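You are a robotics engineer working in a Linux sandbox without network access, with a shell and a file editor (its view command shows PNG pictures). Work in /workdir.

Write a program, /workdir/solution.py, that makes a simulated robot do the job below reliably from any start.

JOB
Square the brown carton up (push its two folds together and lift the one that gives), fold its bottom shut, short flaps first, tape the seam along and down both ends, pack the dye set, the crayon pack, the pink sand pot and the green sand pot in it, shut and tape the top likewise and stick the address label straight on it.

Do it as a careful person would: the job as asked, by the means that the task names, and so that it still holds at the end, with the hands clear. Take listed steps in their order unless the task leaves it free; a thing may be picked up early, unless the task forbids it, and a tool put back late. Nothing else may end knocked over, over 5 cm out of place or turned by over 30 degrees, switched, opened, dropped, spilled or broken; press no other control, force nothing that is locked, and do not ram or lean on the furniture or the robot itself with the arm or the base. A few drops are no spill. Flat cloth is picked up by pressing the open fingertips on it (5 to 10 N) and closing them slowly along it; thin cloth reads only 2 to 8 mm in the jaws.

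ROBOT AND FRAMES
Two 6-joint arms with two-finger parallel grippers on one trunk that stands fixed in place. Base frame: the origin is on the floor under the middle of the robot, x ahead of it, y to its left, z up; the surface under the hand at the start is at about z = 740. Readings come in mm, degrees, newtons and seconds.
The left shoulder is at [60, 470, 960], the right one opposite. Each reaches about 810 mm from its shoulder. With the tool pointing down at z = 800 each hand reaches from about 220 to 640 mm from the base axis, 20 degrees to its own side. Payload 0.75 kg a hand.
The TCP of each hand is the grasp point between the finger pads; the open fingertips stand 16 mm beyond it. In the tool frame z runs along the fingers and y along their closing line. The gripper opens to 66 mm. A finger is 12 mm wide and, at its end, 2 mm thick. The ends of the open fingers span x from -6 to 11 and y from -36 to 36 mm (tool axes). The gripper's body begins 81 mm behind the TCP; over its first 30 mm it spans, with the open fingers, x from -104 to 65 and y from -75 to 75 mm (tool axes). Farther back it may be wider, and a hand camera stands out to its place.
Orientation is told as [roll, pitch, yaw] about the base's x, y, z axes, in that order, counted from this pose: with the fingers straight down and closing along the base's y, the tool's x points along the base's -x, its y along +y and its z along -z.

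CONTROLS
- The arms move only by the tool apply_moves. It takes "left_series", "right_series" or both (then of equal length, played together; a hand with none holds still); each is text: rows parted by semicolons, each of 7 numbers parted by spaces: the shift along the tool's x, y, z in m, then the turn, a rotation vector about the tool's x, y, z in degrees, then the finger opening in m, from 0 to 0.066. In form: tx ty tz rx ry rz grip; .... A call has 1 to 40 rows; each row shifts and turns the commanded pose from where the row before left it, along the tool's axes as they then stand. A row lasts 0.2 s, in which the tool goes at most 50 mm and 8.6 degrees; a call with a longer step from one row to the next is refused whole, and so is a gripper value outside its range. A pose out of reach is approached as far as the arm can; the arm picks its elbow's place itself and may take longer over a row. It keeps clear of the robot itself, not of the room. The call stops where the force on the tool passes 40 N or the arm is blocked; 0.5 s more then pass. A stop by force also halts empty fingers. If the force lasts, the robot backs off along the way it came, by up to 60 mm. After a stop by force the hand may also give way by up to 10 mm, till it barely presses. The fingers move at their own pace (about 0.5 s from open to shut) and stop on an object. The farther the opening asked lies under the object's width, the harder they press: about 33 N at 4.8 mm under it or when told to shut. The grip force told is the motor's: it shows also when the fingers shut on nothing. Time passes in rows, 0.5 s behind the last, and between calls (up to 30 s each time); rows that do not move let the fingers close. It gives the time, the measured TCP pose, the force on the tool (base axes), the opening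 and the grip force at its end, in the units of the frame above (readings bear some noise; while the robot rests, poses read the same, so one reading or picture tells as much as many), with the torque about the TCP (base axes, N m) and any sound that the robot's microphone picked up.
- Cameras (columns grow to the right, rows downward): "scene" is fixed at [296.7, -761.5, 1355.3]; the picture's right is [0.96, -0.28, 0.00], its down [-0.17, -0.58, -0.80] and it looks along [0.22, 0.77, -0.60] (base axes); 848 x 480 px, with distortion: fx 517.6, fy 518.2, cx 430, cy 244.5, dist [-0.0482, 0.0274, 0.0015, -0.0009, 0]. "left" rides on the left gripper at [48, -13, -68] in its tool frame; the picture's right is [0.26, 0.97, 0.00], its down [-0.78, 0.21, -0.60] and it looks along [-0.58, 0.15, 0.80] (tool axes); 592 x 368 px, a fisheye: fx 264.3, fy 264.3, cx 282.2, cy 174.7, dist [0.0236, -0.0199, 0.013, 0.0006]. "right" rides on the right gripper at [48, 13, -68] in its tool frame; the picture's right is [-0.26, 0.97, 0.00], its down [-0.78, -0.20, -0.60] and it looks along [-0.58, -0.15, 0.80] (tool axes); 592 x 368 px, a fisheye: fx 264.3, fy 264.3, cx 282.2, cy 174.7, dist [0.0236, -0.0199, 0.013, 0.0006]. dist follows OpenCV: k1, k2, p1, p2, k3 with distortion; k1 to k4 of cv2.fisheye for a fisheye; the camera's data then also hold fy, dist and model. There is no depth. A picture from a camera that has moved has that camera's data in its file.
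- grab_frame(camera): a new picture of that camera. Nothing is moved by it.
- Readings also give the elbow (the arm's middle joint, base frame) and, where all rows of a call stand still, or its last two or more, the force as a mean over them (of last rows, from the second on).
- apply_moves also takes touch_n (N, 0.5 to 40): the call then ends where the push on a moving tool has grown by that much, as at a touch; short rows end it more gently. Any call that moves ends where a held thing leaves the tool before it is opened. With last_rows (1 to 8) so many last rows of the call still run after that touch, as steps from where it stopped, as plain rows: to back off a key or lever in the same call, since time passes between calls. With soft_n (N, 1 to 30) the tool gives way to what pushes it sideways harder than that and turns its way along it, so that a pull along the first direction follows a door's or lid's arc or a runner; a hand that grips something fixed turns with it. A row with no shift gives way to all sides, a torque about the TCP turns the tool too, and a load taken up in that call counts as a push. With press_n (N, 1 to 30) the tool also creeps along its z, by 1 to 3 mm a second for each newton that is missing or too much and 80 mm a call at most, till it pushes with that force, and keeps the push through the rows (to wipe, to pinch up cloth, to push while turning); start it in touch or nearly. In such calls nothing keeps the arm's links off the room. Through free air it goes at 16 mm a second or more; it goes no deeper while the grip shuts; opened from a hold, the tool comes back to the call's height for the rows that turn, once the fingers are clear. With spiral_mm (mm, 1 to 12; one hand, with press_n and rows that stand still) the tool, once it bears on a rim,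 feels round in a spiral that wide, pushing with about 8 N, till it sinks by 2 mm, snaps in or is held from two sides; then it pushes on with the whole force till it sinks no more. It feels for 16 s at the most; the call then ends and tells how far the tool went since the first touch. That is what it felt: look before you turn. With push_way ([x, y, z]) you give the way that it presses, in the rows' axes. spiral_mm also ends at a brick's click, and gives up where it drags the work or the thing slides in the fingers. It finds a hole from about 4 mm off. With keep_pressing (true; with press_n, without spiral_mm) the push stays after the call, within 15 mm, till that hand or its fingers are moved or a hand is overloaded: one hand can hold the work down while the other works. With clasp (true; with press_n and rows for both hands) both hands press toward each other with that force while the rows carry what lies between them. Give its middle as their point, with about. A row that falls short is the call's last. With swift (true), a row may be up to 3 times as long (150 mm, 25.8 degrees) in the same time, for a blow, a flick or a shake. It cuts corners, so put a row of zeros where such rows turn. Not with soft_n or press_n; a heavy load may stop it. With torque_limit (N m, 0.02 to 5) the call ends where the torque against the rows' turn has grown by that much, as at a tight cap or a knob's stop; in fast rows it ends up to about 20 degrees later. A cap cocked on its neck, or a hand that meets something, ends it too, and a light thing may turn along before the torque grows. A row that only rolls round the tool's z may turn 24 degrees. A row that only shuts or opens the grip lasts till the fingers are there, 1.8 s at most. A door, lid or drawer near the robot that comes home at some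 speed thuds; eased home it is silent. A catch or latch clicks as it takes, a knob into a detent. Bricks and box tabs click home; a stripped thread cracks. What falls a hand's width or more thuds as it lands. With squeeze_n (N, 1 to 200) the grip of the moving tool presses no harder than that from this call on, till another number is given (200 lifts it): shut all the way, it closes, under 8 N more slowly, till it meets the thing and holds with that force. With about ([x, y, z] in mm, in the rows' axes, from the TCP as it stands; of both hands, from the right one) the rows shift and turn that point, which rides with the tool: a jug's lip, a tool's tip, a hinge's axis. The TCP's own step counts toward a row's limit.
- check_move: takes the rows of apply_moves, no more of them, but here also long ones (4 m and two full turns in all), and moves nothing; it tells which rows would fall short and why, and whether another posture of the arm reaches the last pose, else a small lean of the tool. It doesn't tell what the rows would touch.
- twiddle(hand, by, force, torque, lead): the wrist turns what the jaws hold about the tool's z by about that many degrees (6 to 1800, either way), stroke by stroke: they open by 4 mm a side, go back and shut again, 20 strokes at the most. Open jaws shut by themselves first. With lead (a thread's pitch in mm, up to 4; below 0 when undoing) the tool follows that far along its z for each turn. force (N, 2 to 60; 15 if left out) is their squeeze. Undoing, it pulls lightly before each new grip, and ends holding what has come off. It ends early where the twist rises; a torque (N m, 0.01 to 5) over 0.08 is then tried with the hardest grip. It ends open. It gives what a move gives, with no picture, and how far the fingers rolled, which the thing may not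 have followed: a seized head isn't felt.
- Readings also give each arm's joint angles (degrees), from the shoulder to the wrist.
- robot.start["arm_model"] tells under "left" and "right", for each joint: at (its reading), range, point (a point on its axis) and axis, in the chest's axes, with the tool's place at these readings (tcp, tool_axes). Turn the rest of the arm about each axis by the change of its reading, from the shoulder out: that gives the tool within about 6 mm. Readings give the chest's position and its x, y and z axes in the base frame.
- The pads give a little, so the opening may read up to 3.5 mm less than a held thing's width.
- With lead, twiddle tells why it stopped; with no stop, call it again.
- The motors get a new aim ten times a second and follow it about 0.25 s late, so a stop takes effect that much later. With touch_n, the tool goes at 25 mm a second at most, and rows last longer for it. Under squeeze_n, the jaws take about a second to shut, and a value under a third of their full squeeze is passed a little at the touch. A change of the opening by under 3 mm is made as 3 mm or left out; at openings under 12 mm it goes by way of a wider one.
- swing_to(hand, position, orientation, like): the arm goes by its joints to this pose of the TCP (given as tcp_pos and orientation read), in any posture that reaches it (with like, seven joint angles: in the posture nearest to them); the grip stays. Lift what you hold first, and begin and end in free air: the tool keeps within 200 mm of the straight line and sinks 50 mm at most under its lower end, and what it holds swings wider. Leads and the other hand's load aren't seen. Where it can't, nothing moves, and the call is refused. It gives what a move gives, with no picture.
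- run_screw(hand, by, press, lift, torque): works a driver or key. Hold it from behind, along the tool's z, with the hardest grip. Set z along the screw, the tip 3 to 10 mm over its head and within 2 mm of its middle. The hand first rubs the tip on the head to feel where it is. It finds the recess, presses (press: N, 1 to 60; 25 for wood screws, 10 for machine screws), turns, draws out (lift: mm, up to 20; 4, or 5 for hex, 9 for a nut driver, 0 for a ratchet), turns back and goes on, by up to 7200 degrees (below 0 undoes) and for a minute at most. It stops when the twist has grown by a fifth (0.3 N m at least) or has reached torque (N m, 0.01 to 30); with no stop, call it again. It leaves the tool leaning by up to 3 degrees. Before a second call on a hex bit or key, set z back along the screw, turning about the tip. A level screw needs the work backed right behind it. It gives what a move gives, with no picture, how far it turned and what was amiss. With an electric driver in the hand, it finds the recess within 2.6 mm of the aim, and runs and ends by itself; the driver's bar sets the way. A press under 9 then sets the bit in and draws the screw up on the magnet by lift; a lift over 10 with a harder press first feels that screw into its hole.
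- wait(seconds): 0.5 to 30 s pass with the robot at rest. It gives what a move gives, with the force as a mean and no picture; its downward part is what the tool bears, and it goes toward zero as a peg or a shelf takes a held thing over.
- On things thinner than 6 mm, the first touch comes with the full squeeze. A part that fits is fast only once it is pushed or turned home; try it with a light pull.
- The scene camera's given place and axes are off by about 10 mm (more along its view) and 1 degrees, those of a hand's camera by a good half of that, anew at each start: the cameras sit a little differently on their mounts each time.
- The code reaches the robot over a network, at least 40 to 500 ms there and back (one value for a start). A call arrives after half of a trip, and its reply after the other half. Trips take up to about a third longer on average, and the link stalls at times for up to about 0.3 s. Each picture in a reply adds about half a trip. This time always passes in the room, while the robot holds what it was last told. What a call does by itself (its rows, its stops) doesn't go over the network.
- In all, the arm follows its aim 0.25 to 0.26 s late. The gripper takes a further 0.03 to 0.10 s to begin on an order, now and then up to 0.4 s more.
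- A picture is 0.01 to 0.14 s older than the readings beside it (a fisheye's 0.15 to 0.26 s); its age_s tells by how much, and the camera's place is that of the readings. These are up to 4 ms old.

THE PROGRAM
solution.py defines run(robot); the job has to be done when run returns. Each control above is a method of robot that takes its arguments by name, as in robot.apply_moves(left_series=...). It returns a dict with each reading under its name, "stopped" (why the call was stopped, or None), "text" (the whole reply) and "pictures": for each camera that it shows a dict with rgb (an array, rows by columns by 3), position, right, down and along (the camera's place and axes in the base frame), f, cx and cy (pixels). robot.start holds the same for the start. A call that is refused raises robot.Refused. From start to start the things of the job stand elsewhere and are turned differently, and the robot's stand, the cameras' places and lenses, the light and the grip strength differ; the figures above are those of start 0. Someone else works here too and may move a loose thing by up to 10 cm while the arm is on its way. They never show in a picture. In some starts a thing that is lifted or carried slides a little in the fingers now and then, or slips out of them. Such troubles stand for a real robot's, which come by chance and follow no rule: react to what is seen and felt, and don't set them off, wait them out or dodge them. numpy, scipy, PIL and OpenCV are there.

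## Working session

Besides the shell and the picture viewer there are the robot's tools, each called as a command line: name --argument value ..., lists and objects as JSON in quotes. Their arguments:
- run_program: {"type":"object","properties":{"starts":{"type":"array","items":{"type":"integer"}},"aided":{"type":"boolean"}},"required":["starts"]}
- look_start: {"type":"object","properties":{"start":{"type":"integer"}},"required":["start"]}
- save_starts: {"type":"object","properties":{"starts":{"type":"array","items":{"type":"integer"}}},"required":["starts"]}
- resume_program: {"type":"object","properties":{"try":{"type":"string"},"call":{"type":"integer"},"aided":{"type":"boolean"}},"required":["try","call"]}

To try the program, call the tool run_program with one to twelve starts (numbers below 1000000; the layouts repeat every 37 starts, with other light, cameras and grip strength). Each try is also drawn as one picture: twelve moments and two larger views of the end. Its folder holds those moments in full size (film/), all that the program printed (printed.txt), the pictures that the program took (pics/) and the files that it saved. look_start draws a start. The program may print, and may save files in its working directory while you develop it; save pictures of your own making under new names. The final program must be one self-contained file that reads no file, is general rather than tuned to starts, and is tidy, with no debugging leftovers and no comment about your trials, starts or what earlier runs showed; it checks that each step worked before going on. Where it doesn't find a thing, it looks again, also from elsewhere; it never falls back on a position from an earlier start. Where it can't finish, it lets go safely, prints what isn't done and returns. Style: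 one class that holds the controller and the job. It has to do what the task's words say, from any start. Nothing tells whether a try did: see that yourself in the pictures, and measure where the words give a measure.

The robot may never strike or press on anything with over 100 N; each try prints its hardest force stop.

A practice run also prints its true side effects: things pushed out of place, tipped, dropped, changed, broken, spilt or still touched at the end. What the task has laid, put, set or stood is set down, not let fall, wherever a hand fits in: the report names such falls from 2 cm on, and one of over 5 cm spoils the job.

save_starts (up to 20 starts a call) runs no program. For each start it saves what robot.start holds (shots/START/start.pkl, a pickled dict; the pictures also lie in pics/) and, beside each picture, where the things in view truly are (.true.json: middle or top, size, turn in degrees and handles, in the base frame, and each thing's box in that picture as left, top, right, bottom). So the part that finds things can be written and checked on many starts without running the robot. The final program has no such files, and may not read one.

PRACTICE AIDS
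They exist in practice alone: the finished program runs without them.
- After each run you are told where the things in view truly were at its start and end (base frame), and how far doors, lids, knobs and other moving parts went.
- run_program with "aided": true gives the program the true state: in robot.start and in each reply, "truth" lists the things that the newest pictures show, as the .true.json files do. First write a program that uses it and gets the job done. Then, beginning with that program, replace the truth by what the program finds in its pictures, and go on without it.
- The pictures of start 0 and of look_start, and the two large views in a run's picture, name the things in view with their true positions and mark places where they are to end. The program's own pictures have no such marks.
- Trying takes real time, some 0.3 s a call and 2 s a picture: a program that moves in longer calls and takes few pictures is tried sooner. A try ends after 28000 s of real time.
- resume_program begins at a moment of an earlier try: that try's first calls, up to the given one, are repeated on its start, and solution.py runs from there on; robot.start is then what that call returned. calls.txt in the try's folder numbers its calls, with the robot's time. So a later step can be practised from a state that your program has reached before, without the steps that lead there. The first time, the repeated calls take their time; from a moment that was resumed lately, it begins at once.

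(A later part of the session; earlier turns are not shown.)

```bash
cd /workdir && cat src/a_head.py src/b_geom.py src/c_init.py src/d_arm.py
```

```text
"""Makes up the carton, packs it, tapes it shut and labels it.

Lengths are in mm, angles in degrees, forces in N. A hand's pose is the place p of its fingertips and its axes R.
The carton's axes are a (along its seam, away from the left arm) and f (out of its back wall).
"""
from itertools import product

import cv2
import numpy as np
from scipy import sparse
from scipy.spatial.transform import Rotation

X, Y, Z = np.eye(3)
O = np.zeros(3)
HANDS = ("left", "right")
OTHER = dict(zip(HANDS, HANDS[::-1]))
MIRROR = {"left": np.array([1., -1, 1]), "right": np.ones(3)}
SHOULDER = np.array([60., -470, 960])
TIP = 16                                                   # from the TCP to the fingertips
LIMITS = np.array([[-175, -104, 2, -175, -105, -175], [175, 70, 178, 175, 126, 175.]])
STIFFNESS = np.array([72., 300, 260, 70, 90, 9])           # of the joints, N m / rad
FRICTION = np.array([.12, .1, .45, .17, .23, .22])         # how far each joint trails its aim, the shoulder by its load
SAG = np.array([0, .145, .08, .28, .21, 0])                # how far each joint gives under the arm's weight, by its load
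BENT = 30                                                  # the elbow's angle near full stretch

TABLE = 740.
LONG, WIDE = 113.5, 78.5                                   # from the carton's middle to the outside of its walls
FLAP = 74
SEAM = -82                                                 # the bearing of the seam that suits the hands
RIM = {"bottom": 913.75, "top": 839.5, "open": 913.}       # height of the side that is up, once shut; of the open top flaps
GOODS = {"pink sand pot": (50, 50, 38), "green sand pot": (50, 50, 38), "dye set": (100, 50, 32), "crayon pack": (92, 52, 22)}
STOWED = {                                                 # u, v and height in the carton; the hand's lean along f, and its shift
    "crayon pack": (44, 15, 18, 1, 26, 28), "dye set": (-16, 12, 11, 1, 26, 28),
    "pink sand pot": (-9, 41, 38, 1, 12, 0), "green sand pot": (-9, -17, 38, -1, 12, 0)}
SIZES = {**GOODS, "flat carton": (374, 244, 13), "tape gun": (307, 125, 58), "label": (76, 114, 75)}
CELL = 5                                                   # of the grid on which things are searched for
COLOURS = {                                                # ranges of hue, saturation and brightness, the table's being 1
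    "pink": [(-42, -12, .18, 1, .55, 9)], "green": [(100, 145, .11, 1, .4, 9)], "purple": [(245, 290, .16, 1, .3, 9)],
    "orange": [(13, 28.5, .25, 1, .6, 9), (13, 35, .56, 1, 1.25, 9)], "brown": [(24, 44, .28, .85, .3, 1.45)],
    "red or orange": [(-8, 14, .3, 1, .35, 9), (0, 35, .53, 1, .3, 9)], "tape": [(10, 40, .42, 1, .12, 1.8)],
    "white": [(0, 360, 0, .14, 1.28, 9)], "grey": [(0, 360, 0, .055, .72, 1.22)], "dark": [(0, 360, 0, 1, 0, .5)]}


def vec(*v):
    return np.array(v, float)


def size(v):
    return float(np.linalg.norm(v))


def unit(v):
    return np.asarray(v, float) / np.linalg.norm(v, axis=-1, keepdims=True)


def sin(deg):
    return np.sin(np.radians(deg))


def cos(deg):
    return np.cos(np.radians(deg))


def wrap(deg, period=360):
    return (deg + period / 2) % period - period / 2


def turn(rotvec):
    """The matrix of a rotation vector in degrees."""
    return cv2.Rodrigues(np.radians(rotvec))[0]


def turn_of(R):
    return Rotation.from_matrix(R).as_rotvec(degrees=True)


def heading(deg):
    return vec(cos(deg), sin(deg), 0)


def bearing(v):
    return float(np.degrees(np.arctan2(v[1], v[0])))


def frame(z, x):
    """Tool axes with the fingers along z and the camera's side toward x."""
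    y = unit(np.cross(z, x))
    return np.column_stack([np.cross(y, unit(z)), y, unit(z)])


def lean(way, deg, side=1):
    """Fingers down, pointing deg toward way and closing across it; the camera trails (side 1) or leads (-1)."""
    return frame(sin(deg) * way - cos(deg) * Z, -side * (cos(deg) * way + sin(deg) * Z))


def goal(p=None, R=None, grip=None, push=None):
    """A waypoint of one hand; what is left out stays as it was."""
    return {k: v for k, v in dict(p=p, R=R, grip=grip, push=push).items() if v is not None}


def forward(hand, q):
    """Fingertips, tool axes, elbow and wrist at the joint angles q."""
    m = MIRROR[hand]
    R = turn(q[0] * Z) @ turn(q[1] * Y)
    elbow = SHOULDER + R @ vec(60, 0, 300)
    R = R @ turn(q[2] * Y)
    wrist = elbow + 300 * R[:, 2]
    R = R @ turn(q[3] * Z) @ turn(q[4] * Y) @ turn(q[5] * Z)
    return m * (wrist + (200 + TIP) * R[:, 2]), m[:, None] * R * m, m * elbow, m * wrist


def inverse(hand, p, R):
    """The joint angles for a pose, with the wrist bent down and bent up; none if it is out of reach."""
    m = MIRROR[hand]
    R = m[:, None] * R * m
    w = m * p - (200 + TIP) * R[:, 2] - SHOULDER
    upper, fore, d = np.hypot(60, 300), 300., size(w)
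    if not 50 < d < upper + fore - 1.5:
        return []
    crook = np.degrees(np.arctan2(60, 300))
    q1 = bearing(w)
    q2 = np.degrees(np.arccos(w[2] / d) - np.arccos((upper ** 2 + d ** 2 - fore ** 2) / (2 * upper * d))) - crook
    q3 = np.degrees(np.arccos((d ** 2 - upper ** 2 - fore ** 2) / (2 * upper * fore))) + crook
    W = (turn(q1 * Z) @ turn((q2 + q3) * Y)).T @ R
    q4, q5, q6 = bearing(W[:, 2]), np.degrees(np.arccos(np.clip(W[2, 2], -1, 1))), bearing((-W[2, 0], W[2, 1]))
    return [vec(q1, q2, q3, q4, q5, q6), vec(q1, q2, q3, wrap(q4 + 180), -q5, wrap(q6 + 180))]


def jacobian(hand, q, lever=O):
    """Shift (mm) of a point that rides with the hand, and turn of the tool (degrees), for a degree of each joint."""
    m = MIRROR[hand]
    p, R, elbow, wrist = forward(hand, q)
    fore = turn(q[0] * Z) @ turn((q[1] + q[2]) * Y)
    axes = vec(Z, fore[:, 1], fore[:, 1], fore[:, 2], fore @ turn(q[3] * Z) @ Y, m * R[:, 2]) * m * m[1]
    arms = p + R @ lever - vec(m * SHOULDER, m * SHOULDER, elbow, wrist, wrist, wrist)
    return np.vstack([np.radians(np.cross(axes, arms)).T, axes.T])


def spare(q):
    """How far the joints are from their nearest limit."""
    return min((q - LIMITS[0]).min(), (LIMITS[1] - q).min()) - 4


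def bend_of(view, angle):
    """The factor by which a fisheye stretches an angle (radians) off its axis."""
    return 1 + sum(k * angle ** (2 * i + 2) for i, k in enumerate(view["dist"]))


def pixels(view, lines):
    """Where sight lines, in the camera's axes, lie in its picture."""
    out = np.hypot(lines[..., 0], lines[..., 1]) + 1e-9
    angle = np.arctan2(out, lines[..., 2])
    return lines[..., :2] * (view["f"] * angle * bend_of(view, np.minimum(angle, 1.3)) / out)[..., None] + (view["cx"], view["cy"])


def sight_lines(view, points):
    flat = (points - (view["cx"], view["cy"])) / view["f"]
    angle = out = np.hypot(*flat.T) + 1e-9
    for _ in range(8):
        angle = out / bend_of(view, angle)
    return np.column_stack([flat * (np.sin(angle) / out)[:, None], np.cos(angle)])


def block(p, yaw, dims, **more):
    """A cuboid with the middle of its underside at p."""
    return dict(p=p, yaw=yaw, dims=vec(*dims), **more)


def corners(b, count=2):
    """Points of a block: its corners, or a finer grid."""
    grid = np.stack(np.meshgrid(*[np.linspace(-.5, .5, count)] * 2, (0, 1)), -1).reshape(-1, 3)
    return b["p"] + grid * b["dims"] @ turn(b["yaw"] * Z).T


def box(u0, u1, v0, v1, w0, w1):
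    return vec(*[(u, v, w) for u in (u0, u1) for v in (v0, v1) for w in (w0, w1)])


def drum(u, v, radius, w0, w1):
    return vec(*[(u + radius * cos(t), v + radius * sin(t), w) for t in range(0, 360, 20) for w in (w0, w1)])


def tube(slant, low, high):
    """The carton's four walls, about the middle of the back one."""
    ring = vec((112, 0), (-112, 0), (-112 - 150 * cos(slant), -155 * sin(slant)), (112 - 150 * cos(slant), -155 * sin(slant)))
    return vec(*[[(*ring[k], z) for k in (i - 1, i) for z in (low, high)] for i in range(4)])


def carton_parts(form, angle):
    """The carton from its middle on the table: lying or standing with walls aslant, or square with its long flaps raised."""
    if form == "lying":
        return (tube(angle, -122, 122) + (150 * cos(angle), 155 * sin(angle) + 2, 0))[..., [0, 2, 1]]
    if form == "standing":
        return tube(angle, 0, 246) + (0, 77, 0)
    high, inner = RIM[form] - TABLE, max(77 - FLAP * cos(angle), 0)
    return [np.vstack([box(-LONG, LONG, -WIDE, WIDE, 0, high), box(-109, 109, -inner, inner, high, high + FLAP * sin(angle))])]


def lain(points, roll, pitch, height):
    return points @ turn(-roll * X) @ turn(-pitch * Y) + height * Z


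def floor_grid(height):
    return np.stack(np.broadcast_arrays(np.arange(150, 800, CELL)[:, None], np.arange(-800, 620, CELL), height), -1)


def gap(points, blocks):
    """How near the points come to the blocks; below 0, how far they lie within."""
    nearest = np.inf
    for b in blocks:
        out = np.abs((points - b["p"]) @ turn(b["yaw"] * Z) - b["dims"] * Z / 2) - b["dims"] / 2
        nearest = min(nearest, (np.linalg.norm(np.maximum(out, 0), axis=1) + np.minimum(out[:, :2].max(1), 0) * (out[:, 2] <= 0)).min())
    return nearest


def fingers(opening):
    """Points on the outside of the fingers, in the tool's axes."""
    return vec(*[(x, side * (opening / 2 + 2 + .38 * h), -h) for h in (0, 15, 30, 50, 75)
                 for x in (-6 - .29 * h, 11 + .23 * h) for side in (-1, 1)])


BODY = np.vstack([corners(block(vec(-8, 0, -125), 0, (55, 154, 30)), 4),       # the fingers' rail
                  corners(block(vec(45, 0, -115), 0, (40, 52, 25))),           # the hand's camera
                  corners(block(vec(-74, 0, -165), 0, (77, 60, 53)), 3)])      # the bracket opposite
WRIST = np.vstack([drum(0, 0, 38, -h - 25, -h)[::5] for h in (150, 200)])
GUN_AXES = lean(X, 37).T                                                       # of the held tape gun, in the tool's axes
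ROLLER = vec(180, -33, 20)                                                     # from the fingertips, in the gun's axes
TAPE = [drum(0, 0, 12.5, -24, 24), drum(-108, 58, 50, -24, 24),                # on the gun, from its roller
        np.vstack([drum(0, 0, 10, -24, 24), drum(-71, 88, 1, -24, 24)])]
GUN = [drum(32.5, 8.5, 50.5, -24, 23), box(-153, -20, -26, -7.5, -15, 15),     # roll, handle and loose tape, from its middle
       np.vstack([drum(70, 38, 1, -24, 21), drum(141, -50, 10, -24, 21)])]
GUN_BACK = [np.maximum(drum(40, 10, 42, -24, -16), (0, 24, -99)),               # what its plate leaves to be seen
            box(-153, -44, -26, -7.5, -15, 15)]
FLAT = (0, 0, 29)                                                              # how a thing lies: its roll, pitch and height
GUN_LIES = FLAT, (-90, -20.5, 49), (-90, 48, 85), (90, -7, 45), (180, 0, 28)
LOOKS = {                                                                      # colour, its height, and convex parts that show it
    "pink sand pot": ("pink", 36, {FLAT: [drum(0, 0, 24, 0, 38)]}),
    "green sand pot": ("green", 36, {FLAT: [drum(0, 0, 24, 0, 38)]}),
    "dye set": ("purple", 30, {FLAT: [box(-50, 50, -25, 25, 0, 32)]}),
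    "crayon pack": ("orange", 20, {FLAT: [box(-46, 46, -26, 26, 0, 22)]}),
    "flat carton": ("brown", 10, {FLAT: [box(-187, 187, -122, 122, 2, 10)]}),
    "tape gun": ("red or orange", 46, {lie: [lain(part, *lie) for part in (GUN_BACK if lie[0] == 180 else GUN)] for lie in GUN_LIES}),
    "label": ("white", 75, {FLAT: [box(-38, 38, -57, 57, 75, 75)]})}
DECK = block(vec(-125, 0, 0), 0, (600, 1400, 830))


class Packer:
    """The controller and the job."""

    def __init__(self, robot):
        self.robot, self.reply, self.heard = robot, robot.start, ""
        self.error = {h: np.zeros(12) for h in HANDS}          # joint offsets, then the camera's shift and turn
        self.trim = {h: np.zeros(6) for h in HANDS}
        self.lever = {h: O for h in HANDS}                     # where a push acts, in the tool's axes
        self.state = {h: dict(grip=66.) for h in HANDS}
        self.slant, self.trouble = 2, ""                       # of the carton's walls; what last went wrong
        self.aim, self.unsure, self.things, self.grey, self.gun_home = {}, set(), {}, {}, None
        self.trail, self.creased = [], False                   # the held tape gun's way out; whether the back flap is folded
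        for h in HANDS:
            self.resync(h)

    # ------------------------------------------------------------------ arms

    def call(self, name, **args):
        try:
            reply = getattr(self.robot, name)(**args)
        except self.robot.Refused as refusal:
            self.halt(refusal)
        if "left_tcp_pos" in reply:
            self.reply = reply
        self.heard += str(reply.get("heard", ""))
        return reply

    def halt(self, why):
        """A stop sets the aims of both arms anew."""
        for hand in HANDS:
            self.resync(hand)
        raise RuntimeError(why)

    def read_joints(self, hand):
        return np.delete(vec(*self.reply[hand + "_joint angles"]), 2)

    def pose(self, hand):
        """Where the hand truly is, as far as the calibration knows."""
        return forward(hand, self.read_joints(hand) + self.error[hand][:6])[:2]

    def opening(self, hand):
        return self.reply[hand + "_grip_width"]

    def force(self, hand):
        return vec(*self.reply[hand + "_wrist_force"])

    def want(self, hand):
        return self.state[hand]["p"]

    def lack(self, hand):
        return size(self.pose(hand)[0] - self.want(hand))

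    def resync(self, hand):
        """After a stop the arm's aim is only roughly known: it holds the hand where it stands."""
        q = self.read_joints(hand) + self.error[hand][:6]
        self.state[hand].update(zip("pR", forward(hand, q)), q=q, push=O, way=np.zeros(6))
        self.trim[hand] = np.zeros(6)
        self.aim[hand] = self.aim_for(hand, self.state[hand])
        self.unsure.add(hand)

    def take_aim(self, hand):
        """In free air, tells the arm outright the aim that it is thought to have."""
        p, R = self.aim[hand]
        angles = Rotation.from_matrix(R * vec(-1, 1, -1)).as_euler("xyz", degrees=True)
        self.call("swing_to", hand=hand, position=p.tolist(), orientation=angles.tolist(), like=self.reply[hand + "_joint angles"])
        self.unsure.discard(hand)

    def solve(self, hand, p, R, near=None, bend=0):
        """Joint angles within the limits for a pose, nearest to near; bend picks the wrist's side. None if there are none."""
        near = self.state[hand]["q"] if near is None else near
        found = [q for q in inverse(hand, p, R) if spare(q) > 0 and q[4] * bend >= 0]
        return min(found, key=lambda q: np.abs(q - near)[3:].sum(), default=None)

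    def follow(self, hand, p, R, near):
        """Joint angles for a pose that the arm comes to smoothly from near."""
        found = [near + wrap(q - near) for q in inverse(hand, p, R)]
        return min(found, key=lambda q: np.abs(q - near)[3:].sum(), default=None)

    def line(self, hand, a, b, rows):
        """Joint angles along the straight way from state a to state b; the wrist rolls the way that its limits allow."""
        D = a["R"].T @ b["R"]
        axis = np.cross(Z, D[:, 2])
        swing = unit(axis) * np.degrees(np.arctan2(size(axis), D[2, 2])) if size(axis) > 1e-8 else O
        short = turn_of(turn(-swing) @ D)[2]
        for roll in (short, short - np.copysign(360, short))[:1 + (abs(short) > 60)]:
            path = [a["q"]]
            for t in np.arange(1, rows + 1) / rows:
                q = self.follow(hand, a["p"] + (b["p"] - a["p"]) * t, a["R"] @ turn(swing * t) @ turn(roll * t * Z), path[-1])
                if q is None or spare(q) < -2:
                    break
                path.append(q)
            else:
                return path
        return self.arc(hand, a, b, rows, 0)

    def steady(self, path):
        """Whether the wrist keeps away from its straight posture, where its joints would whirl."""
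        return min(abs(q[4]) for q in path) > 10

    def arc(self, hand, a, b, rows, bend):
        """Joint angles along a way on which the working point goes straight and the wrist turns evenly, but not while straight."""
        q = self.solve(hand, b["p"], b["R"], a["q"], bend)
        if q is None:
            raise RuntimeError(f"the {hand} hand can't reach {np.round(b['p'])}")
        path, lever = np.linspace(a["q"], q, rows + 1), self.lever[hand]
        if a["q"][4] * q[4] < 0:
            pace = np.cumsum(np.clip(abs(path[1:, 4] + path[:-1, 4]) / 24 - .5, .05, 1))
            path[1:, 3::2] = path[0, 3::2] + np.outer(pace / pace[-1], (q - path[0])[3::2])
        for q, point in zip(path[1:-1], np.linspace(a["p"] + a["R"] @ lever, b["p"] + b["R"] @ lever, rows + 1)[1:]):
            for _ in range(6):
                p, R = forward(hand, q)[:2]
                J = jacobian(hand, q, lever)[:3, :3]
                q[:3] += np.linalg.solve(J.T @ J + np.eye(3), J.T @ (point - p - R @ lever))
                q[2] = max(q[2], min(a["q"][2], path[-1][2], BENT))
        return list(path)

    def plan(self, paths, step=35., spin=7., fly=None):
        """The states of the hands row by row. With fly (the wrist's bend, or 0) the arms go by their joints."""
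        paths = {h: [p] if isinstance(p, dict) else p for h, p in paths.items()}
        states = {h: [self.state[h]] for h in paths}
        for i in range(max(map(len, paths.values()))):
            ends = {h: (states[h][-1], {**states[h][-1], **(p[i] if i < len(p) else {})}) for h, p in paths.items()}

            straight = {h: fly is None and self.steady(self.line(h, *ends[h], 8)) for h in paths}

            def route(h, n):
                return self.line(h, *ends[h], n) if straight[h] else self.arc(h, *ends[h], n, fly or 0)

            rows = 1
            for h, (a, b) in ends.items():
                qs = route(h, 8)
                poses = [forward(h, q)[:2] for q in qs]
                rows = max(rows, size(b["push"] - a["push"]) / 5, np.abs(np.diff(qs, axis=0)).max() * 8 / (2 * spin),
                           *(8 * max(size(p1 - p0) / step, size(turn_of(R0.T @ R1)) / spin)
                             for (p0, R0), (p1, R1) in zip(poses, poses[1:])))
            rows = int(np.ceil(rows - 1e-3))
            for h, (a, b) in ends.items():
                for k, q in enumerate(route(h, rows)[1:], 1):
                    last = states[h][-1]
                    states[h].append(dict(zip("pR", forward(h, q)), q=q, grip=b["grip"],
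                                          push=a["push"] + (b["push"] - a["push"]) * k / rows,
                                          way=np.clip(last["way"] + (q - last["q"]) / .12, -1, 1)))
        return {h: s[1:] for h, s in states.items()}

    def aim_for(self, hand, state):
        """The aim that brings the soft, offset joints to a state and makes the hand push as it says."""
        load = jacobian(hand, state["q"], -130 * Z)[2]
        q = state["q"] - self.error[hand][:6] + self.trim[hand] + SAG * load + state["way"] * FRICTION * vec(1, abs(load[1]), 1, 1, 1, 1)
        if state["push"].any():
            torque = np.degrees(jacobian(hand, state["q"], self.lever[hand])[:3].T @ state["push"])
            q = q + np.degrees(torque / 1000 / STIFFNESS)
        p, R = forward(hand, q)[:2]
        return p - TIP * R[:, 2], R

    def move(self, left=None, right=None, step=35., spin=7., fly=None, hold=0, tries=3):
        """Takes the hands through their waypoints. A stop on the way is an error; a flight that goes astray is planned anew."""
        states = self.plan({h: p for h, p in zip(HANDS, (left, right)) if p is not None}, step, spin, fly)
        rows, last = [], dict(self.aim)
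        for now in zip(*(s + s[-1:] * hold for s in states.values())):
            now = dict(zip(states, now))
            aims = {h: self.aim_for(h, s) for h, s in now.items()}
            steps = {h: (p - last[h][0], turn_of(last[h][1].T @ R)) for h, (p, R) in aims.items()}
            parts = 1 + int(max(max(size(d) / 49, size(r) / 8.4) for d, r in steps.values()))
            for t in np.arange(1, parts + 1) / parts:
                rows.append({h: (last[h][0] + d * t, last[h][1] @ turn(r * t), now[h]) for h, (d, r) in steps.items()})
            last.update(aims)
        for first in range(0, len(rows), 40):
            series = {}
            for h in states:
                text = []
                for p, R, self.state[h] in (row[h] for row in rows[first:first + 40]):
                    p0, R0 = self.aim[h]
                    numbers = (*R0.T @ (p - p0) / 1000, *turn_of(R0.T @ R), self.state[h]["grip"] / 1000)
                    text.append(" ".join(f"{v:.6f}" for v in numbers))
                    self.aim[h] = p, R
                series[h + "_series"] = ";".join(text)
            reply = self.call("apply_moves", **series)
            short = [k for k in reply if "out of reach" in k]
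            if short and not reply["stopped"] and fly is not None and tries > 1:
                for h in states:
                    self.resync(h)
                    self.take_aim(h)
                return self.move(left, right, step, spin, fly, hold, tries - 1)
            if reply["stopped"] or short:
                self.halt(reply["stopped"] or short[0])
        for h in states:
            self.state[h]["q"] = self.follow(h, self.want(h), self.state[h]["R"], self.read_joints(h))

    def go(self, hand, *path, **options):
        self.move(**{hand: list(path)}, **options)

    def ease_off(self, hand):
        """Lifts fingertips that bear on the table just clear of it."""
        for _ in range(3):
            if self.force(hand)[2] > 12:
                self.go(hand, goal(self.want(hand) + 2.5 * Z))

    def set_down(self, hand, p):
        """Lowers what a hand holds to p; if it has slid in the fingers, it may land a little sooner."""
        try:
            self.go(hand, goal(p, push=O), step=7, hold=1)
        except RuntimeError as trouble:
            self.check(size(self.want(hand) - p) < 35, trouble)

    def wait_for(self, done, seconds):
        for _ in range(int(seconds / 1.5)):
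            if done():
                break
            self.call("wait", seconds=1.2)
        return done()

    def settle(self, *hands, tolerance=1.5):
        """Takes up what the hands, in free air, still lack of their places."""
        weight = vec(1, 1, 1, 3, 3, 3)
        for _ in range(3):
            off = [h for h in hands if self.lack(h) > tolerance]
            if not off:
                break
            for h in off:
                (p, R), state = self.pose(h), self.state[h]
                J = jacobian(h, state["q"]) * weight[:, None]
                lack = np.linalg.solve(J.T @ J + np.eye(6), J.T @ (np.r_[state["p"] - p, turn_of(state["R"] @ R.T)] * weight))
                big = np.abs(lack) > .08
                self.trim[h] = np.clip(self.trim[h] + lack * big, -1.5, 1.5)
                state["way"] = np.where(big, np.sign(lack), state["way"])
            self.move(**{h: goal() for h in off}, hold=1)
            tolerance += .7

    def reaches(self, hand, p, R, bend=0):
        """Whether the hand gets to a pose with its elbow still bent and its wrist off the robot's deck."""
        q = self.solve(hand, p, R, bend=bend)
        if q is None or q[2] < BENT:
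            return False
        wrist = forward(hand, q)[3]
        return gap(p + BODY @ R.T, [DECK]) > 18 and (wrist[0] > 215 or wrist[2] > 885)

    def ease(self, hand, obstacles, *poses):
        """How well a hand gets to some poses, by its room and by its joints' reserve; below 0 if it hardly does."""
        if not all(self.reaches(hand, g["p"], g["R"], 1) for g in poses):
            return -99
        joints = [self.solve(hand, g["p"], g["R"], bend=1) for g in poses]
        room = min(gap(g["p"] + np.vstack([fingers(g["grip"]), BODY, WRIST]) @ g["R"].T, obstacles) for g in poses)
        reserve = min(min(q[2] - BENT, spare(q) - 3, q[4] - 14, 25) for q in joints)
        unwinds = np.ptp(joints, axis=0).max() > 220
        return min(room - 4, 12) + reserve / 5 - 50 * (room < 4) - 14 * (reserve < 0) - 30 * unwinds

    def fly(self, left=None, right=None, over=None, bend=1, **options):
        """Takes hands far through free air: up to the height over, across, and down to their goals."""
        goals = {h: g for h, g in zip(HANDS, (left, right)) if g is not None}
        path = {h: [g] for h, g in goals.items()}
        if over:
            for h, g in goals.items():
                self.trim[h] = np.zeros(6)
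                path[h] = [self.raised(h, self.state[h], over), self.raised(h, g, over), g]
            self.move(**{h: goal(p[0]["p"], p[0]["R"], push=O) for h, p in path.items()}, fly=0)
            path = {h: p[1:] for h, p in path.items()}
            for h in goals:
                if h in self.unsure or self.lack(h) > 12:
                    self.take_aim(h)
        self.move(**path, fly=bend, **options)

    def raised(self, hand, pose, height):
        """A pose lifted to a height; it is drawn toward the shoulder and turned upright as far as the arm needs."""
        R = pose["R"]
        for _ in range(8):
            p = vec(*pose["p"][:2], max(pose["p"][2], height))
            wrist = p - (200 + TIP) * R[:, 2] - MIRROR[hand] * SHOULDER
            excess = size(wrist[:2]) - np.sqrt(597 ** 2 - wrist[2] ** 2)
            if excess > 0 and p[2] > pose["p"][2]:
                p[:2] -= unit(wrist[:2]) * excess
            if self.solve(hand, p, R) is not None:
                break
            R = turn(turn_of(self.rest(hand)["R"] @ R.T) / 6) @ R
        return goal(p, R, pose.get("grip"), pose.get("push"))
```

```bash
cd /workdir && cat src/e_sight.py src/f_find.py
```

```text
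    # ------------------------------------------------------------------ cameras

    def look(self, hand):
        """Takes a picture with a resting hand's camera."""
        picture = self.call("grab_frame", camera=hand)["pictures"][hand]
        q = self.read_joints(hand)
        p, R = forward(hand, q)[:2]
        axes = np.column_stack([picture[k] for k in ("right", "down", "along")])
        return dict(picture, hand=hand, q=q, opening=self.opening(hand), mount=(R.T @ (picture["position"] - p), R.T @ axes))

    def camera(self, view):
        """The calibrated place and axes of the camera that took a picture."""
        error = self.error[view["hand"]]
        p, R = forward(view["hand"], view["q"] + error[:6] + view.get("play", 0))[:2]
        return p + R @ (view["mount"][0] + error[6:9]), R @ turn(error[9:]) @ view["mount"][1]

    def facing(self, hand, p, target, side):
        """A waypoint at p, or as near as the hand gets, from which its camera, on the side with that bearing, sees target."""
        for _ in range(20):
            R = frame(target - p, heading(side)) @ turn(18 * Y)
            if self.reaches(hand, p, R, 1):
                break
            p = p + .12 * (self.rest(hand)["p"] - p) * (1, 1, 0)
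        return goal(p, R, 66)

    def rest(self, hand):
        return goal(MIRROR[hand] * vec(400, -330, 1000), lean(X, 5), 66)

    def survey(self):
        """Circles both hands over the table and photographs it from many postures."""
        views = []
        for k, side in enumerate((50, -30, 20, -70, -10, 40, -55, 70)):
            out = vec(70 * cos(45 * k), 140 * sin(45 * k), 90 * (k % 2))
            self.fly(self.facing("left", vec(360, 200, 945) + out, vec(450, 110 + out[1] / 2, TABLE), 180 + side),
                     self.facing("right", vec(360, -300, 945) + out, vec(450, -280 + out[1] / 2, TABLE), 180 - side),
                     over=None if k else 1000, hold=2)
            views += map(self.look, HANDS)
        return views

    def matches(self, views):
        """The sight lines, in the cameras' axes, of the spots that two pictures have in common, and those pictures' numbers."""
        sift, spots, found = cv2.SIFT_create(1200, contrastThreshold=.02), [], []
        for view in views:
            grey = cv2.cvtColor(view["rgb"], cv2.COLOR_RGB2GRAY)
            lit = cv2.blur(grey, (9, 9)) > .4 * np.percentile(grey, 75)
            points, marks = sift.detectAndCompute(grey, cv2.erode(np.uint8(lit), np.ones((5, 5))))
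            lines = sight_lines(view, vec(*[k.pt for k in points]) - .25)
            origin, axes = self.camera(view)
            spots.append((origin, lines, lines @ axes.T, np.sqrt(marks / marks.sum(1, keepdims=True))))
        for i, (origin_i, own_i, lines_i, marks_i) in enumerate(spots):
            for j, (origin_j, own_j, lines_j, marks_j) in enumerate(spots[:i]):
                base = unit(origin_j - origin_i)
                possible = (abs(unit(np.cross(lines_i, base)) @ lines_j.T) < .2) & ((lines_i @ base)[:, None] > lines_j @ base - .1)
                unlike = np.sqrt(np.maximum(2 - 2 * possible * (marks_i @ marks_j.T), 0))
                best, (first, second) = unlike.argmin(1), np.partition(unlike, 1, axis=1)[:, :2].T
                good = (first < np.minimum(.72 * second, .45)) & (unlike.argmin(0)[best] == np.arange(len(best)))
                found.append((own_i[good], own_j[best[good]], np.tile([i, j], (good.sum(), 1))))
        return [np.vstack(column) for column in zip(*found)]

    def calibrate(self, views):
        """Finds the joints' offsets and the cameras' mounts with which the pictures' sight lines meet, those of the table on it."""
        def misses(a, b, base):
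            """By how many pixels two sight lines miss each other, and how high over the first camera they come nearest."""
            na, nb, across = np.cross(base, a), np.cross(base, b), np.cross(a, b)
            return np.stack([views[0]["f"] * (na * b).sum(1) / np.sqrt((na ** 2 + nb ** 2).sum(1)),
                             a[:, 2] * (nb * across).sum(1) / ((across ** 2).sum(1) + 1e-6)])

        own_a, own_b, pairs = self.matches(views)
        n, e = len(views), 1e-4
        x, effect = np.zeros(24 + 6 * n), np.zeros((6 * n, 24 + 6 * n))
        prior = 1 / np.r_[[1.5, 1, 1, 2.5, 2.5, 2.5, 5, 5, 5, .5, .5, .5] * 2, [.08] * 6 * n] ** 2
        for i, view in enumerate(views):
            rows, k = slice(6 * i, 6 * i + 6), 12 * HANDS.index(view["hand"])
            effect[rows, k:k + 6] = effect[rows, 24 + 6 * i:30 + 6 * i] = jacobian(view["hand"], view["q"], view["mount"][0])
            effect[rows, k + 6:k + 12] = np.kron(np.eye(2), forward(view["hand"], view["q"])[1])
        cells = np.repeat(np.arange(2 * len(pairs)), 12), np.tile((6 * pairs[:, :, None] + np.arange(6)).ravel(), 2)
        for scale in (20, 15, 10, 7, 5, 4, 3, 2, 1.5, 1, 1, 1, 1, 1, 1):
            origins, axes = (np.array(v)[pairs] for v in zip(*map(self.camera, views)))
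            a, b = np.einsum("nij,nj->ni", axes[:, 0], own_a), np.einsum("nij,nj->ni", axes[:, 1], own_b)
            base = origins[:, 1] - origins[:, 0]
            off = misses(a, b, base)
            shift, turn_a, turn_b = (np.stack([(misses(*nudged(e * d)) - off) / e for d in np.eye(3)], -1) for nudged in (
                lambda d: (a, b, base + d), lambda d: (a @ turn(d).T, b, base), lambda d: (a, b @ turn(d).T, base)))
            off[1] += origins[:, 0, 2] - TABLE
            weight = np.tile(1 / (1 + (off[0] / scale) ** 2) / scale, (2, 1))
            weight[1] *= (scale < 3) * (abs(off[1]) < 5) * (abs((a * b).sum(1)) < .98) / (1 + (off[1] / 2 / scale) ** 2)
            slopes = np.dstack([vec(O, Z)[:, None] - shift, turn_a, shift, turn_b]) * weight[..., None]
            J = sparse.csr_matrix((slopes.ravel(), cells), (off.size, 6 * n))
            x -= np.linalg.solve(effect.T @ (J.T @ J @ effect) + np.diag(prior), effect.T @ (J.T @ (weight * off).ravel()) + prior * x)
            self.error = dict(zip(HANDS, x[:24].reshape(2, 12).copy()))
            for view, play in zip(views, x[24:].reshape(n, 6).copy()):
                view["play"] = play
        for hand in HANDS:
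            self.resync(hand)
        self.check(np.mean(abs(off[0]) < 1.5) > .5, "the pictures of the table don't agree")

    # ------------------------------------------------------------------ finding things

    def balance(self, views):
        """Takes the table's grey as the measure of each camera's colours."""
        for hand in HANDS:
            seen = np.vstack([self.sample(v, v["rgb"], floor_grid(TABLE)[30:75, 40:220]).reshape(-1, 3) for v in views if v["hand"] == hand])
            top = seen.max(1)
            self.grey[hand] = np.median(seen[(top > .6 * np.percentile(top, 75)) & (np.ptp(seen, axis=1) < .22 * top)], axis=0)

    def sample(self, view, image, points):
        origin, axes = self.camera(view)
        return cv2.remap(image, np.float32(pixels(view, (points - origin) @ axes)), None, cv2.INTER_LINEAR)

    def evidence(self, view, colour):
        """A picture of 1 where it shows the colour, of -1 where it shows another, and of 0 where it tells nothing."""
        rgb = cv2.GaussianBlur(np.float32(view["rgb"] / self.grey[view["hand"]]), (3, 3), .7)
        hue, strength, light = cv2.split(cv2.cvtColor(rgb, cv2.COLOR_RGB2HSV))

        def shows(name):
            return np.any([((hue - h0) % 360 <= h1 - h0) & (s0 <= strength) & (strength <= s1) & (v0 <= light) & (light <= v1)
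                           for h0, h1, s0, s1, v0, v1 in COLOURS[name]], axis=0)

        own = cv2.morphologyEx(np.uint8(shows(colour)), cv2.MORPH_CLOSE, np.ones((3, 3)))
        enclosed = cv2.drawContours(0 * own, cv2.findContours(own, cv2.RETR_EXTERNAL, cv2.CHAIN_APPROX_SIMPLE)[0], -1, 1, cv2.FILLED)
        silent = enclosed | shows("dark") | shows("white") & (colour != LOOKS["tape gun"][0])
        return np.float32(np.where(own, 1, np.where(silent, 0, -1)))

    def plan_view(self, views, colour, height):
        """What the pictures tell of a colour at each place over the table."""
        layers = np.array([self.sample(v, self.evidence(v, colour), floor_grid(height)) for v in views])
        return layers.sum(0) / (abs(layers).sum(0) + .5)

    def fit(self, views, colour, shape, guess, steps, rounds=3):
        """Varies the numbers of a shape, a list of convex parts, till its outline covers the colour best in all pictures.

        Gives the numbers, the share (from -1 to 1) by which the pictures agree inside that outline, and the sum of that.
        """
        points, sights = np.vstack(shape(*guess)), []
        middle, radius = (points.min(0) + points.max(0)) / 2, size(np.ptp(points, axis=0)) / 2 + 30
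        for view in views:
            origin, axes = self.camera(view)
            axes, half = frame(middle - origin, axes[:, 0]), np.tan(np.arcsin(min(radius / size(middle - origin), .88)))
            lines = np.stack(np.broadcast_arrays(*np.meshgrid(*[np.linspace(-half, half, 201)] * 2), 1), -1)
            sights.append((origin, axes, half, self.sample(view, self.evidence(view, colour), origin + lines @ axes.T)))

        def covered(numbers):
            parts, inside = shape(*numbers), []
            for origin, axes, half, seen in sights:
                mask = np.zeros((201, 201), np.uint8)
                for part in parts:
                    P = (part - origin) @ axes
                    cv2.fillConvexPoly(mask, cv2.convexHull(np.int32(1600 * (P[:, :2] / np.maximum(P[:, 2:], 5) / half + 1))), 1, shift=4)
                inside.append(seen[mask > 0])
            return np.concatenate(inside)

        best, score = vec(*guess), covered(guess).sum()
        moves = np.diag(steps)[np.nonzero(steps)]
        for scale in (4, 2, 1, .5, .25):
            for _ in range(12):
                before = score
                for move in np.vstack([moves, -moves]) * scale:
                    tried = covered(best + move).sum()
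                    if tried > score:
                        best, score = best + move, tried
                if score == before:
                    break
        if rounds > 1 and abs(np.vstack(shape(*best)) - points).max() > 20:
            return self.fit(views, colour, shape, best, steps, rounds - 1)
        inside = covered(best)
        return best, score / (abs(inside).sum() + .1 * len(inside) / len(views) + 1), score

    def locate(self, views, name, within=np.inf):
        """Searches for a thing, anywhere and however it lies, or near where it was. Notes and gives it as a block, or gives None."""
        colour, height, lies = LOOKS[name]
        seen, places, found = self.plan_view(views, colour, TABLE + height), floor_grid(TABLE).reshape(-1, 3), []
        was, gun, yaws = self.things.get(name, block(O, 0, O)), name == "tape gun", range(0, 360, 10)
        near = np.linalg.norm(places - was["p"], axis=1) < within
        if gun:
            near &= (places[:, 0] > self.edges[0] + 15) & (places[:, 1] < -100)
        if gun and within < np.inf:
            lies, yaws = {FLAT: lies[FLAT]}, was["yaw"] + np.arange(-40, 41, 10)
        for lie, parts in lies.items():
            def shape(x, y, yaw):
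                return [vec(x, y, TABLE) + part @ turn(yaw * Z).T for part in parts]

            tries = []
            for yaw in yaws:
                mask = np.zeros((101, 101), np.float32)
                for part in shape(0, 0, yaw):
                    cv2.fillConvexPoly(mask, cv2.convexHull(np.int32(part[:, 1::-1] / CELL + 50.5)), 1)
                mask = 1.7 * mask - .7 * cv2.dilate(mask, np.ones((7, 7)))
                match = cv2.filter2D(seen, -1, mask, borderType=cv2.BORDER_CONSTANT).ravel()[near]
                tries.append((match.max(), *places[near][match.argmax(), :2], yaw))
            numbers, share, score = self.fit(views, colour, shape, max(tries)[1:], (2, 2, 0 if "pot" in name else 2))
            found.append((score * abs(share), share, *numbers, lie))
        _, share, x, y, yaw, lie = max(found)
        if share < (.3 if gun else .15):
            return None
        yaw = wrap(yaw) if gun else wrap(yaw + 60, 180) - 60 if name == "flat carton" else wrap(yaw + 90, 180) - 90
        self.things[name] = block(vec(x, y, TABLE), yaw, SIZES[name], lie=lie)
        return self.things[name]

    def search(self, hand, name):
        """Looks for a thing from high over the hand's half of the table, and from other places if that doesn't show it."""
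        views, m = [], MIRROR[hand]
        for stands in (((440, -560, 160), (250, -430, 180), (440, -300, 200), (400, -150, 220)),
                       ((300, -620, 200), (520, -440, 220), (280, -250, 150))):
            for x, y, side in stands:
                self.fly(**{hand: self.facing(hand, m * vec(330, y, 1050), m * vec(x, y, TABLE), m[1] * side)}, over=1040, hold=2)
                views.append(self.look(hand))
            if self.locate(views, name):
                return self.things[name]
        raise RuntimeError(f"the {name} isn't to be seen")

    def hover(self, hand, name, pose, over):
        """Takes a hand to its waypoint pose(thing) over a thing and finds that anew. Gives it, or None if it has been moved."""
        before = pose(self.things[name])
        self.fly(**{**{h: self.rest(h) for h in HANDS if not self.state[h]["push"].any()}, hand: before}, over=over, hold=2)
        thing = self.locate([self.look(hand)], name, 130)
        if not thing:
            self.search(hand, name)
        elif size(pose(thing)["p"] - before["p"]) < 14 and size(turn_of(pose(thing)["R"].T @ before["R"])) < 10:
            return thing
        return None

    def look_at(self, centre, aside=-50, hands=HANDS):
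        """Pictures of a place on the carton from its ends."""
        self.fly(**{h: self.facing(h, centre + vec(aside, -190, 170) * MIRROR[h], centre, 225 * MIRROR[h][1]) for h in hands},
                 over=centre[2] + 130, hold=2)
        return list(map(self.look, hands))

    def find_carton(self, form, angle=0, hands=HANDS):
        """Corrects the carton's place. Gives the angle of its walls or of its long flaps."""
        def shape(x, y, yaw, angle):
            return [vec(x, y, TABLE) + part @ turn(yaw * Z).T for part in carton_parts(form, angle)]

        points, views = np.vstack(shape(*self.middle[:2], self.yaw, angle)), []
        for aside in (-50, 20):
            views += self.look_at(vec(*points.mean(0)[:2], points[:, 2].max() - 70), aside, hands)
            (x, y, yaw, angle), share, _ = self.fit(views, "brown", shape, (*self.middle[:2], self.yaw, angle), (2, 2, 1, 2))
            if share > .7 and len(views) > 1:
                break
        self.check(share > .6, "the carton isn't where and as it should be")
        self.set_carton(vec(x, y), yaw)
        return angle

    def table_edges(self, views):
        """The x of the table's front edge and the y of its left edge."""
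        seen, grid = self.plan_view(views, "grey", TABLE), floor_grid(TABLE)
        front = np.cumsum(np.percentile(seen[:40, 60:226], 85, axis=1)).argmin()
        left = 200 + np.cumsum(np.percentile(seen[front + 4:front + 50], 70, axis=0)[200:]).argmax()
        return grid[front, left, :2]
```

```bash
cd /workdir && cat src/g_carton.py; 
```

```text
    # ------------------------------------------------------------------ the carton

    def set_carton(self, middle, yaw):
        self.middle, self.yaw = vec(*middle[:2], 0), yaw
        self.a, self.f = heading(yaw), heading(yaw + 90)

    def spot(self, u, v, z):
        return self.middle + u * self.a + v * self.f + z * Z

    def away(self, hand):
        return self.a if hand == "left" else -self.a

    def drag(self, flat, place):
        """Slides the flat carton toward a place under the fingertips, those of both hands if they reach it."""
        def on(hand, t, lift, push=0):
            swing, k = by * (t - .5), 1 if hand == "right" else -1
            p = flat["p"] + t * (place["p"] - flat["p"]) + k * spread * heading(swing - 90) + (10 + lift) * Z
            return goal(p, lean(heading(swing + 55 * k), 20), 66, -push * Z)

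        hands, by = HANDS, np.clip(place["yaw"] - flat["yaw"], -45, 45)
        spread = 97 / max(abs(cos(flat["yaw"] + by / 2)), .65)
        if not all(self.reaches("left", g["p"], g["R"]) for g in (on("left", t, 0) for t in (0, .5, 1))):
            hands, spread = HANDS[1:], 0
        self.fly(*[on(h, 0, 60) if h in hands else self.rest(h) for h in HANDS], over=900)
        self.move(**{h: [on(h, 0, 12), on(h, 0, 0, 3), on(h, 0, 0, 7)] for h in hands}, step=8, hold=1)
        self.move(**{h: [on(h, t, 0, 7) for t in (.25, .5, .75, 1)] for h in hands}, step=10, spin=3, hold=2)
        self.move(**{h: [on(h, 1, 15), on(h, 1, 80)] for h in hands}, step=15)
        self.set_carton(place["p"] - 75 * heading(flat["yaw"] + by), flat["yaw"] + by)

    def square_up(self):
        """Pushes the folds together, lifts the right one and holds the walls up till their creases have set, unless it slips."""
        a, near, far = self.a, self.spot(-110, 0, TABLE), self.spot(260, 0, TABLE)
        self.fly(goal(near - 10 * a + 55 * Z, lean(a, 30), 66), goal(far + 12 * a + 55 * Z, lean(-a, 42), 66), over=880)
        for _ in range(3):
            self.move(goal(near - 8 * a + 16 * Z), goal(far + 10 * a + 18 * Z), step=12)
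            self.settle(*HANDS, tolerance=2.5)
            self.move(goal(near - 7 * a + Z), goal(far + 9 * a + 2 * Z), step=4)
            heights = vec(*(self.pose(h)[0][2] for h in HANDS))
            on_top = heights > TABLE + vec(9, 11)
            if not any(on_top):
                break
            near, far = near - 7 * on_top[0] * a, far + 7 * on_top[1] * a
        near[2], far[2] = heights
        self.check(not any(on_top), "the fingers aren't on the table beside the folds")
        self.state["right"]["way"] = np.zeros(6)
        self.move([goal(near - 4 * a, push=-10 * Z), goal(push=8 * a - 10 * Z), goal(push=14 * a - 10 * Z)],
                  [goal(far, push=-2 * Z), goal(push=-10 * a - 2 * Z), goal(push=-20 * a - 2 * Z)], step=4)

        def fold(angle, **more):
            return goal(far + 150 * ((cos(angle) - 1) * a + sin(angle) * Z) - 3 * a - 7 * Z, **more)

        self.go("right", fold(12, push=-20 * a), step=4)
        if self.lack("right") < 22:
            self.move([goal(push=12 * a - 10 * Z), goal(push=8 * a - 8 * Z)], [fold(20, push=-13 * a), fold(30, push=-8 * a)], step=8)
            self.move(goal(push=6 * a - 3 * Z), [fold(40, push=-6 * a - 2 * Z), fold(50, push=-5 * a - 2 * Z)], step=10)
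        if self.lack("right") < 15:
            self.go("left", goal(near + 2 * a + 11 * Z, lean(a, 52), push=4 * a), spin=4)
            self.move(goal(near - 6 * a + 11 * Z), [fold(t) for t in np.linspace(58, 95, 5)], step=12)
            self.call("wait", seconds=10)
            self.go("right", *[fold(t, push=O) for t in np.linspace(87, 30, 6)], goal(fold(30)["p"] + 30 * a), step=15)
        self.move([goal(near - 20 * a + 40 * Z, push=O), goal(near - 50 * a + 200 * Z, lean(a, 30))],
                  [goal(push=O), goal(fold(30)["p"] + 50 * a + 150 * Z)])

    def stand_up(self, slant, middle, yaw):
        """Takes the open carton by its back bottom flap and stands it, bottom up, with its back wall where that will stay."""
        a, f, height = self.a, self.f, 5 + 150 * sin(slant)
        edge = self.spot(150 * cos(slant) - 50, -124, TABLE + height)

        def pitched(deg, swing=0):
            return turn(swing * Z) @ frame(cos(deg) * f - sin(deg) * Z, a) @ turn(-26 * Y)

        first = next((deg for deg in (35, 42) if self.reaches("right", edge, pitched(deg))), 49)
        self.fly(right=goal(edge + 7 * f + 80 * Z, pitched(first), 66), over=edge[2] + 110)
        self.go("right", goal(edge + 7 * f + 14 * Z), goal(edge + 28 * f), step=14)
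        start = edge + 34 * f + (first - 9) * Z
        self.go("right", goal(start, grip=0), step=8, hold=2)
        self.check(1 < self.opening("right") < 8, "the flap of the open carton isn't in the fingers")
        swing = yaw - self.yaw
        self.set_carton(middle, yaw)
        end, path = self.spot(-50, WIDE - 2, 0), []
        for t in np.linspace(.13, 1, 6):
            tip = 90 * t ** .7
            p = start + (end - start) * t
            p[2] = TABLE + 222 * sin(tip) + (start[2] - TABLE) * cos(tip) + 4
            path.append(goal(p, pitched(first + (90 - first) * t, swing * t)))
        self.go("right", *path, goal(end + 972 * Z), step=15, spin=4, hold=2)
        self.go("right", goal(grip=66), hold=2)
        self.go("right", goal(self.spot(10, WIDE - 2, 1018), lean(-self.a, 38)))

    def pinch(self, hand, u, v, rim, tilt, grip=50):
        """Holds a standing long flap, leaning to the hand's own side."""
        p = self.spot(u, v * (WIDE - 2), rim + 45)
        for R in (turn(roll * self.a) @ lean(self.away(hand), tilt + more) for roll in (0, 10, 20) for more in (0, 5, 10, 15)):
            above = p - 60 * R[:, 2] / -R[2, 2]
            if self.reaches(hand, p, R) and self.reaches(hand, above, R):
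                break
        self.fly(**{hand: goal(above, R, grip)}, over=rim + 105)
        self.go(hand, goal(p), step=20)
        self.go(hand, goal(grip=0), hold=1)
        self.check(1 < self.opening(hand) < 8, "a long flap isn't in the fingers")

    def unpinch(self, hand):
        self.go(hand, goal(grip=40, push=O), hold=1)
        ahead = self.state[hand]["R"][:, 2]
        self.go(hand, goal(self.want(hand) + 55 * ahead / ahead[2]))

    def carry(self, middle, yaw):
        """Slides the carton, which the right hand holds by a flap, to another place."""
        swing = turn((yaw - self.yaw) * Z)
        self.go("right", goal(middle + swing @ (self.want("right") - self.middle), swing @ self.state["right"]["R"]), step=10, spin=3)
        self.set_carton(middle, yaw)

    def on_flap(self, end, rim, angle, along=44, off=5, push=0, v=30):
        """A waypoint off the outside of the short flap at the left (-1) or right end, folded by an angle."""
        outside = cos(angle) * end * self.a + sin(angle) * Z
        p = self.spot(end * (110 - along * sin(angle)), v, rim - 7 + along * cos(angle))
        return goal(p + off * outside, push=-push * outside)

    def strain(self):
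        """By how much the hands lack their places relative to each other."""
        return size(self.pose("left")[0] - self.want("left") - self.pose("right")[0] + self.want("right"))

    def lock_square(self, shift):
        """Carries the slanting walls against two fingers, which square them, and folds the first flap between the long ones."""
        def on(*numbers):
            return self.on_flap(-1, rim, *numbers, v=17)

        rim, a, angles = RIM["bottom"], heading(SEAM), (0, 20, 40, 60, 80, 102)
        self.pinch("right", 20, 1, rim, 30, 32)
        self.carry(self.station + shift * a, SEAM)
        self.set_carton(self.station, SEAM)
        self.fly(goal(on(0, 105, 36)["p"], lean(a, 50), 36), over=rim + 105)
        self.go("left", on(0, 60, 30), step=20)
        self.move(on(0, 60, 10, 2), goal(self.want("right") - shift * a, push=-3 * a), step=8)
        for push in (4, 6, 8):
            self.move([on(t, 60 - t / 9, 3, push * (1 - t / 200)) for t in angles], [goal(push=-push * cos(t / 1.5) * a) for t in angles], step=7)
            self.call("wait", seconds=4)
            folded = self.pose("left")[0][2] - self.want("left")[2] < 17
            self.move([on(55, 54, 12), on(10, 110) if folded else on(0, 62, 15)], goal(push=O), step=20)
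            if folded:
                return
        raise RuntimeError("the walls don't come square")

    def fold_short(self, hand, rim):
        """Folds the short flap on the hand's side well past level and holds it there till its crease has set."""
        end = -1 if hand == "left" else 1
        R = lean(self.f, 10)
        self.fly(**{hand: goal(self.on_flap(end, rim, 0, 105, 36)["p"], R, 0)}, over=rim + 105)
        self.go(hand, self.on_flap(end, rim, 0, 58, 36), step=20)
        self.go(hand, *[self.on_flap(end, rim, t, max(44, 58 - t / 7), push=t / 30) for t in (0, 25, 55, 85, 115, 140, 158)], step=8)
        self.call("wait", seconds=9)
        self.check(self.lack(hand) < 24, "a short flap doesn't fold")
        self.go(hand, self.on_flap(end, rim, 130), self.on_flap(end, rim, 100), self.on_flap(end, rim, 60, 50, 15),
                self.on_flap(end, rim, 20, 110), step=20)

    def fold_long(self, rim):
        """Folds both long flaps near their middles, each against the other hand's hold, till their creases have set."""
        def sweep(*stations):
            self.move([goal(push=-18 * Z - .8 * n * f) for _, _, n in stations],
                      [goal(front + d * f + z * Z, push=n * f - max(5 - n, 0) * Z) for d, z, n in stations], step=8)

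        a, f = self.a, self.f
        back, front, held = self.spot(-36, 77, rim - 2), self.spot(32, -77, rim - 2), not self.creased
        if held:
            self.pinch("right", 29, -1, rim, 38)
            self.go("right", goal(push=2 * f - 6 * Z))
        self.fly(goal(back + 35 * f + 105 * Z, lean(a, 48), 0), over=rim + 105)
        self.go("left", goal(back + 32 * f + 55 * Z), step=20)
        self.go("left", *[goal(back - d * f + z * Z, push=-n * f - (5 - n) * Z)
                          for d, z, n in ((0, 54, 3), (22, 50, 5), (38, 36, 3), (45, 18, 1), (46, 3, 0))], step=8)
        self.check(self.wait_for(lambda: self.lack("left") < 20, 9), "the back flap doesn't fold")
        self.creased = True
        self.go("left", goal(back - 43 * f + 2 * Z, lean(a, 24)), goal(push=-18 * Z))
        if held:
            self.unpinch("right")
        else:
            self.fly(right=goal(front - 35 * f + 98 * Z, lean(-a, 43)), over=rim + 105)
        self.go("right", goal(front - 35 * f + 98 * Z, grip=0), goal(front - 30 * f + 58 * Z), step=20)
        sweep((0, 58, 3), (25, 55, 5), (42, 44, 4))
        for push in (7, 10):
            if self.strain() > 16:
                sweep((44, 46, push), (46, 40, push))
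                self.call("wait", seconds=2)
        sweep((53, 26, 2), (51, 3, 0))
        self.go("right", goal(push=-10 * Z))
        self.call("wait", seconds=6)
        self.check(self.lack("right") < 20 and self.strain() < 26, "the front flap doesn't fold")
        self.go("right", goal(self.want("right") + 60 * Z, push=O), goal(self.spot(100, -130, rim + 150)))
        self.go("left", goal(self.want("left") + 65 * Z, push=O), step=15)

    def hold_shut(self, rim):
        """Presses both long flaps down with the left hand's open fingers, one on each side of the seam."""
        p = self.spot(-80, 0, rim)
        self.fly(goal(p + 68 * Z, lean(self.a, 24), 66), over=rim + 60)
        self.settle("left")
        self.go("left", goal(p + 2 * Z, push=-8 * Z), goal(push=-16 * Z), step=10)
        self.check(abs(self.pose("left")[0][2] - rim) < 12, "the long flaps aren't down")

    def fold_shorts(self, rim):
        self.pinch("left", -70, 1, rim, 45)
        if self.opening("right") < 8:
            self.unpinch("right")
        self.fold_short("right", rim)
        self.pinch("right", 62, 1, rim, 38)
        self.unpinch("left")
        self.fold_short("left", rim)
        self.unpinch("right")

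    def shut(self, side):
        """Folds one side of the carton shut, short flaps first."""
        form = ("standing", 88) if side == "bottom" else ("open", 0)
        self.persist(lambda: self.fold_shorts(RIM[side]), 3, lambda: self.find_carton(*form))
        self.creased = False
        self.persist(lambda: self.fold_long(RIM[side]), 3, lambda: self.find_carton(side, 65))
```

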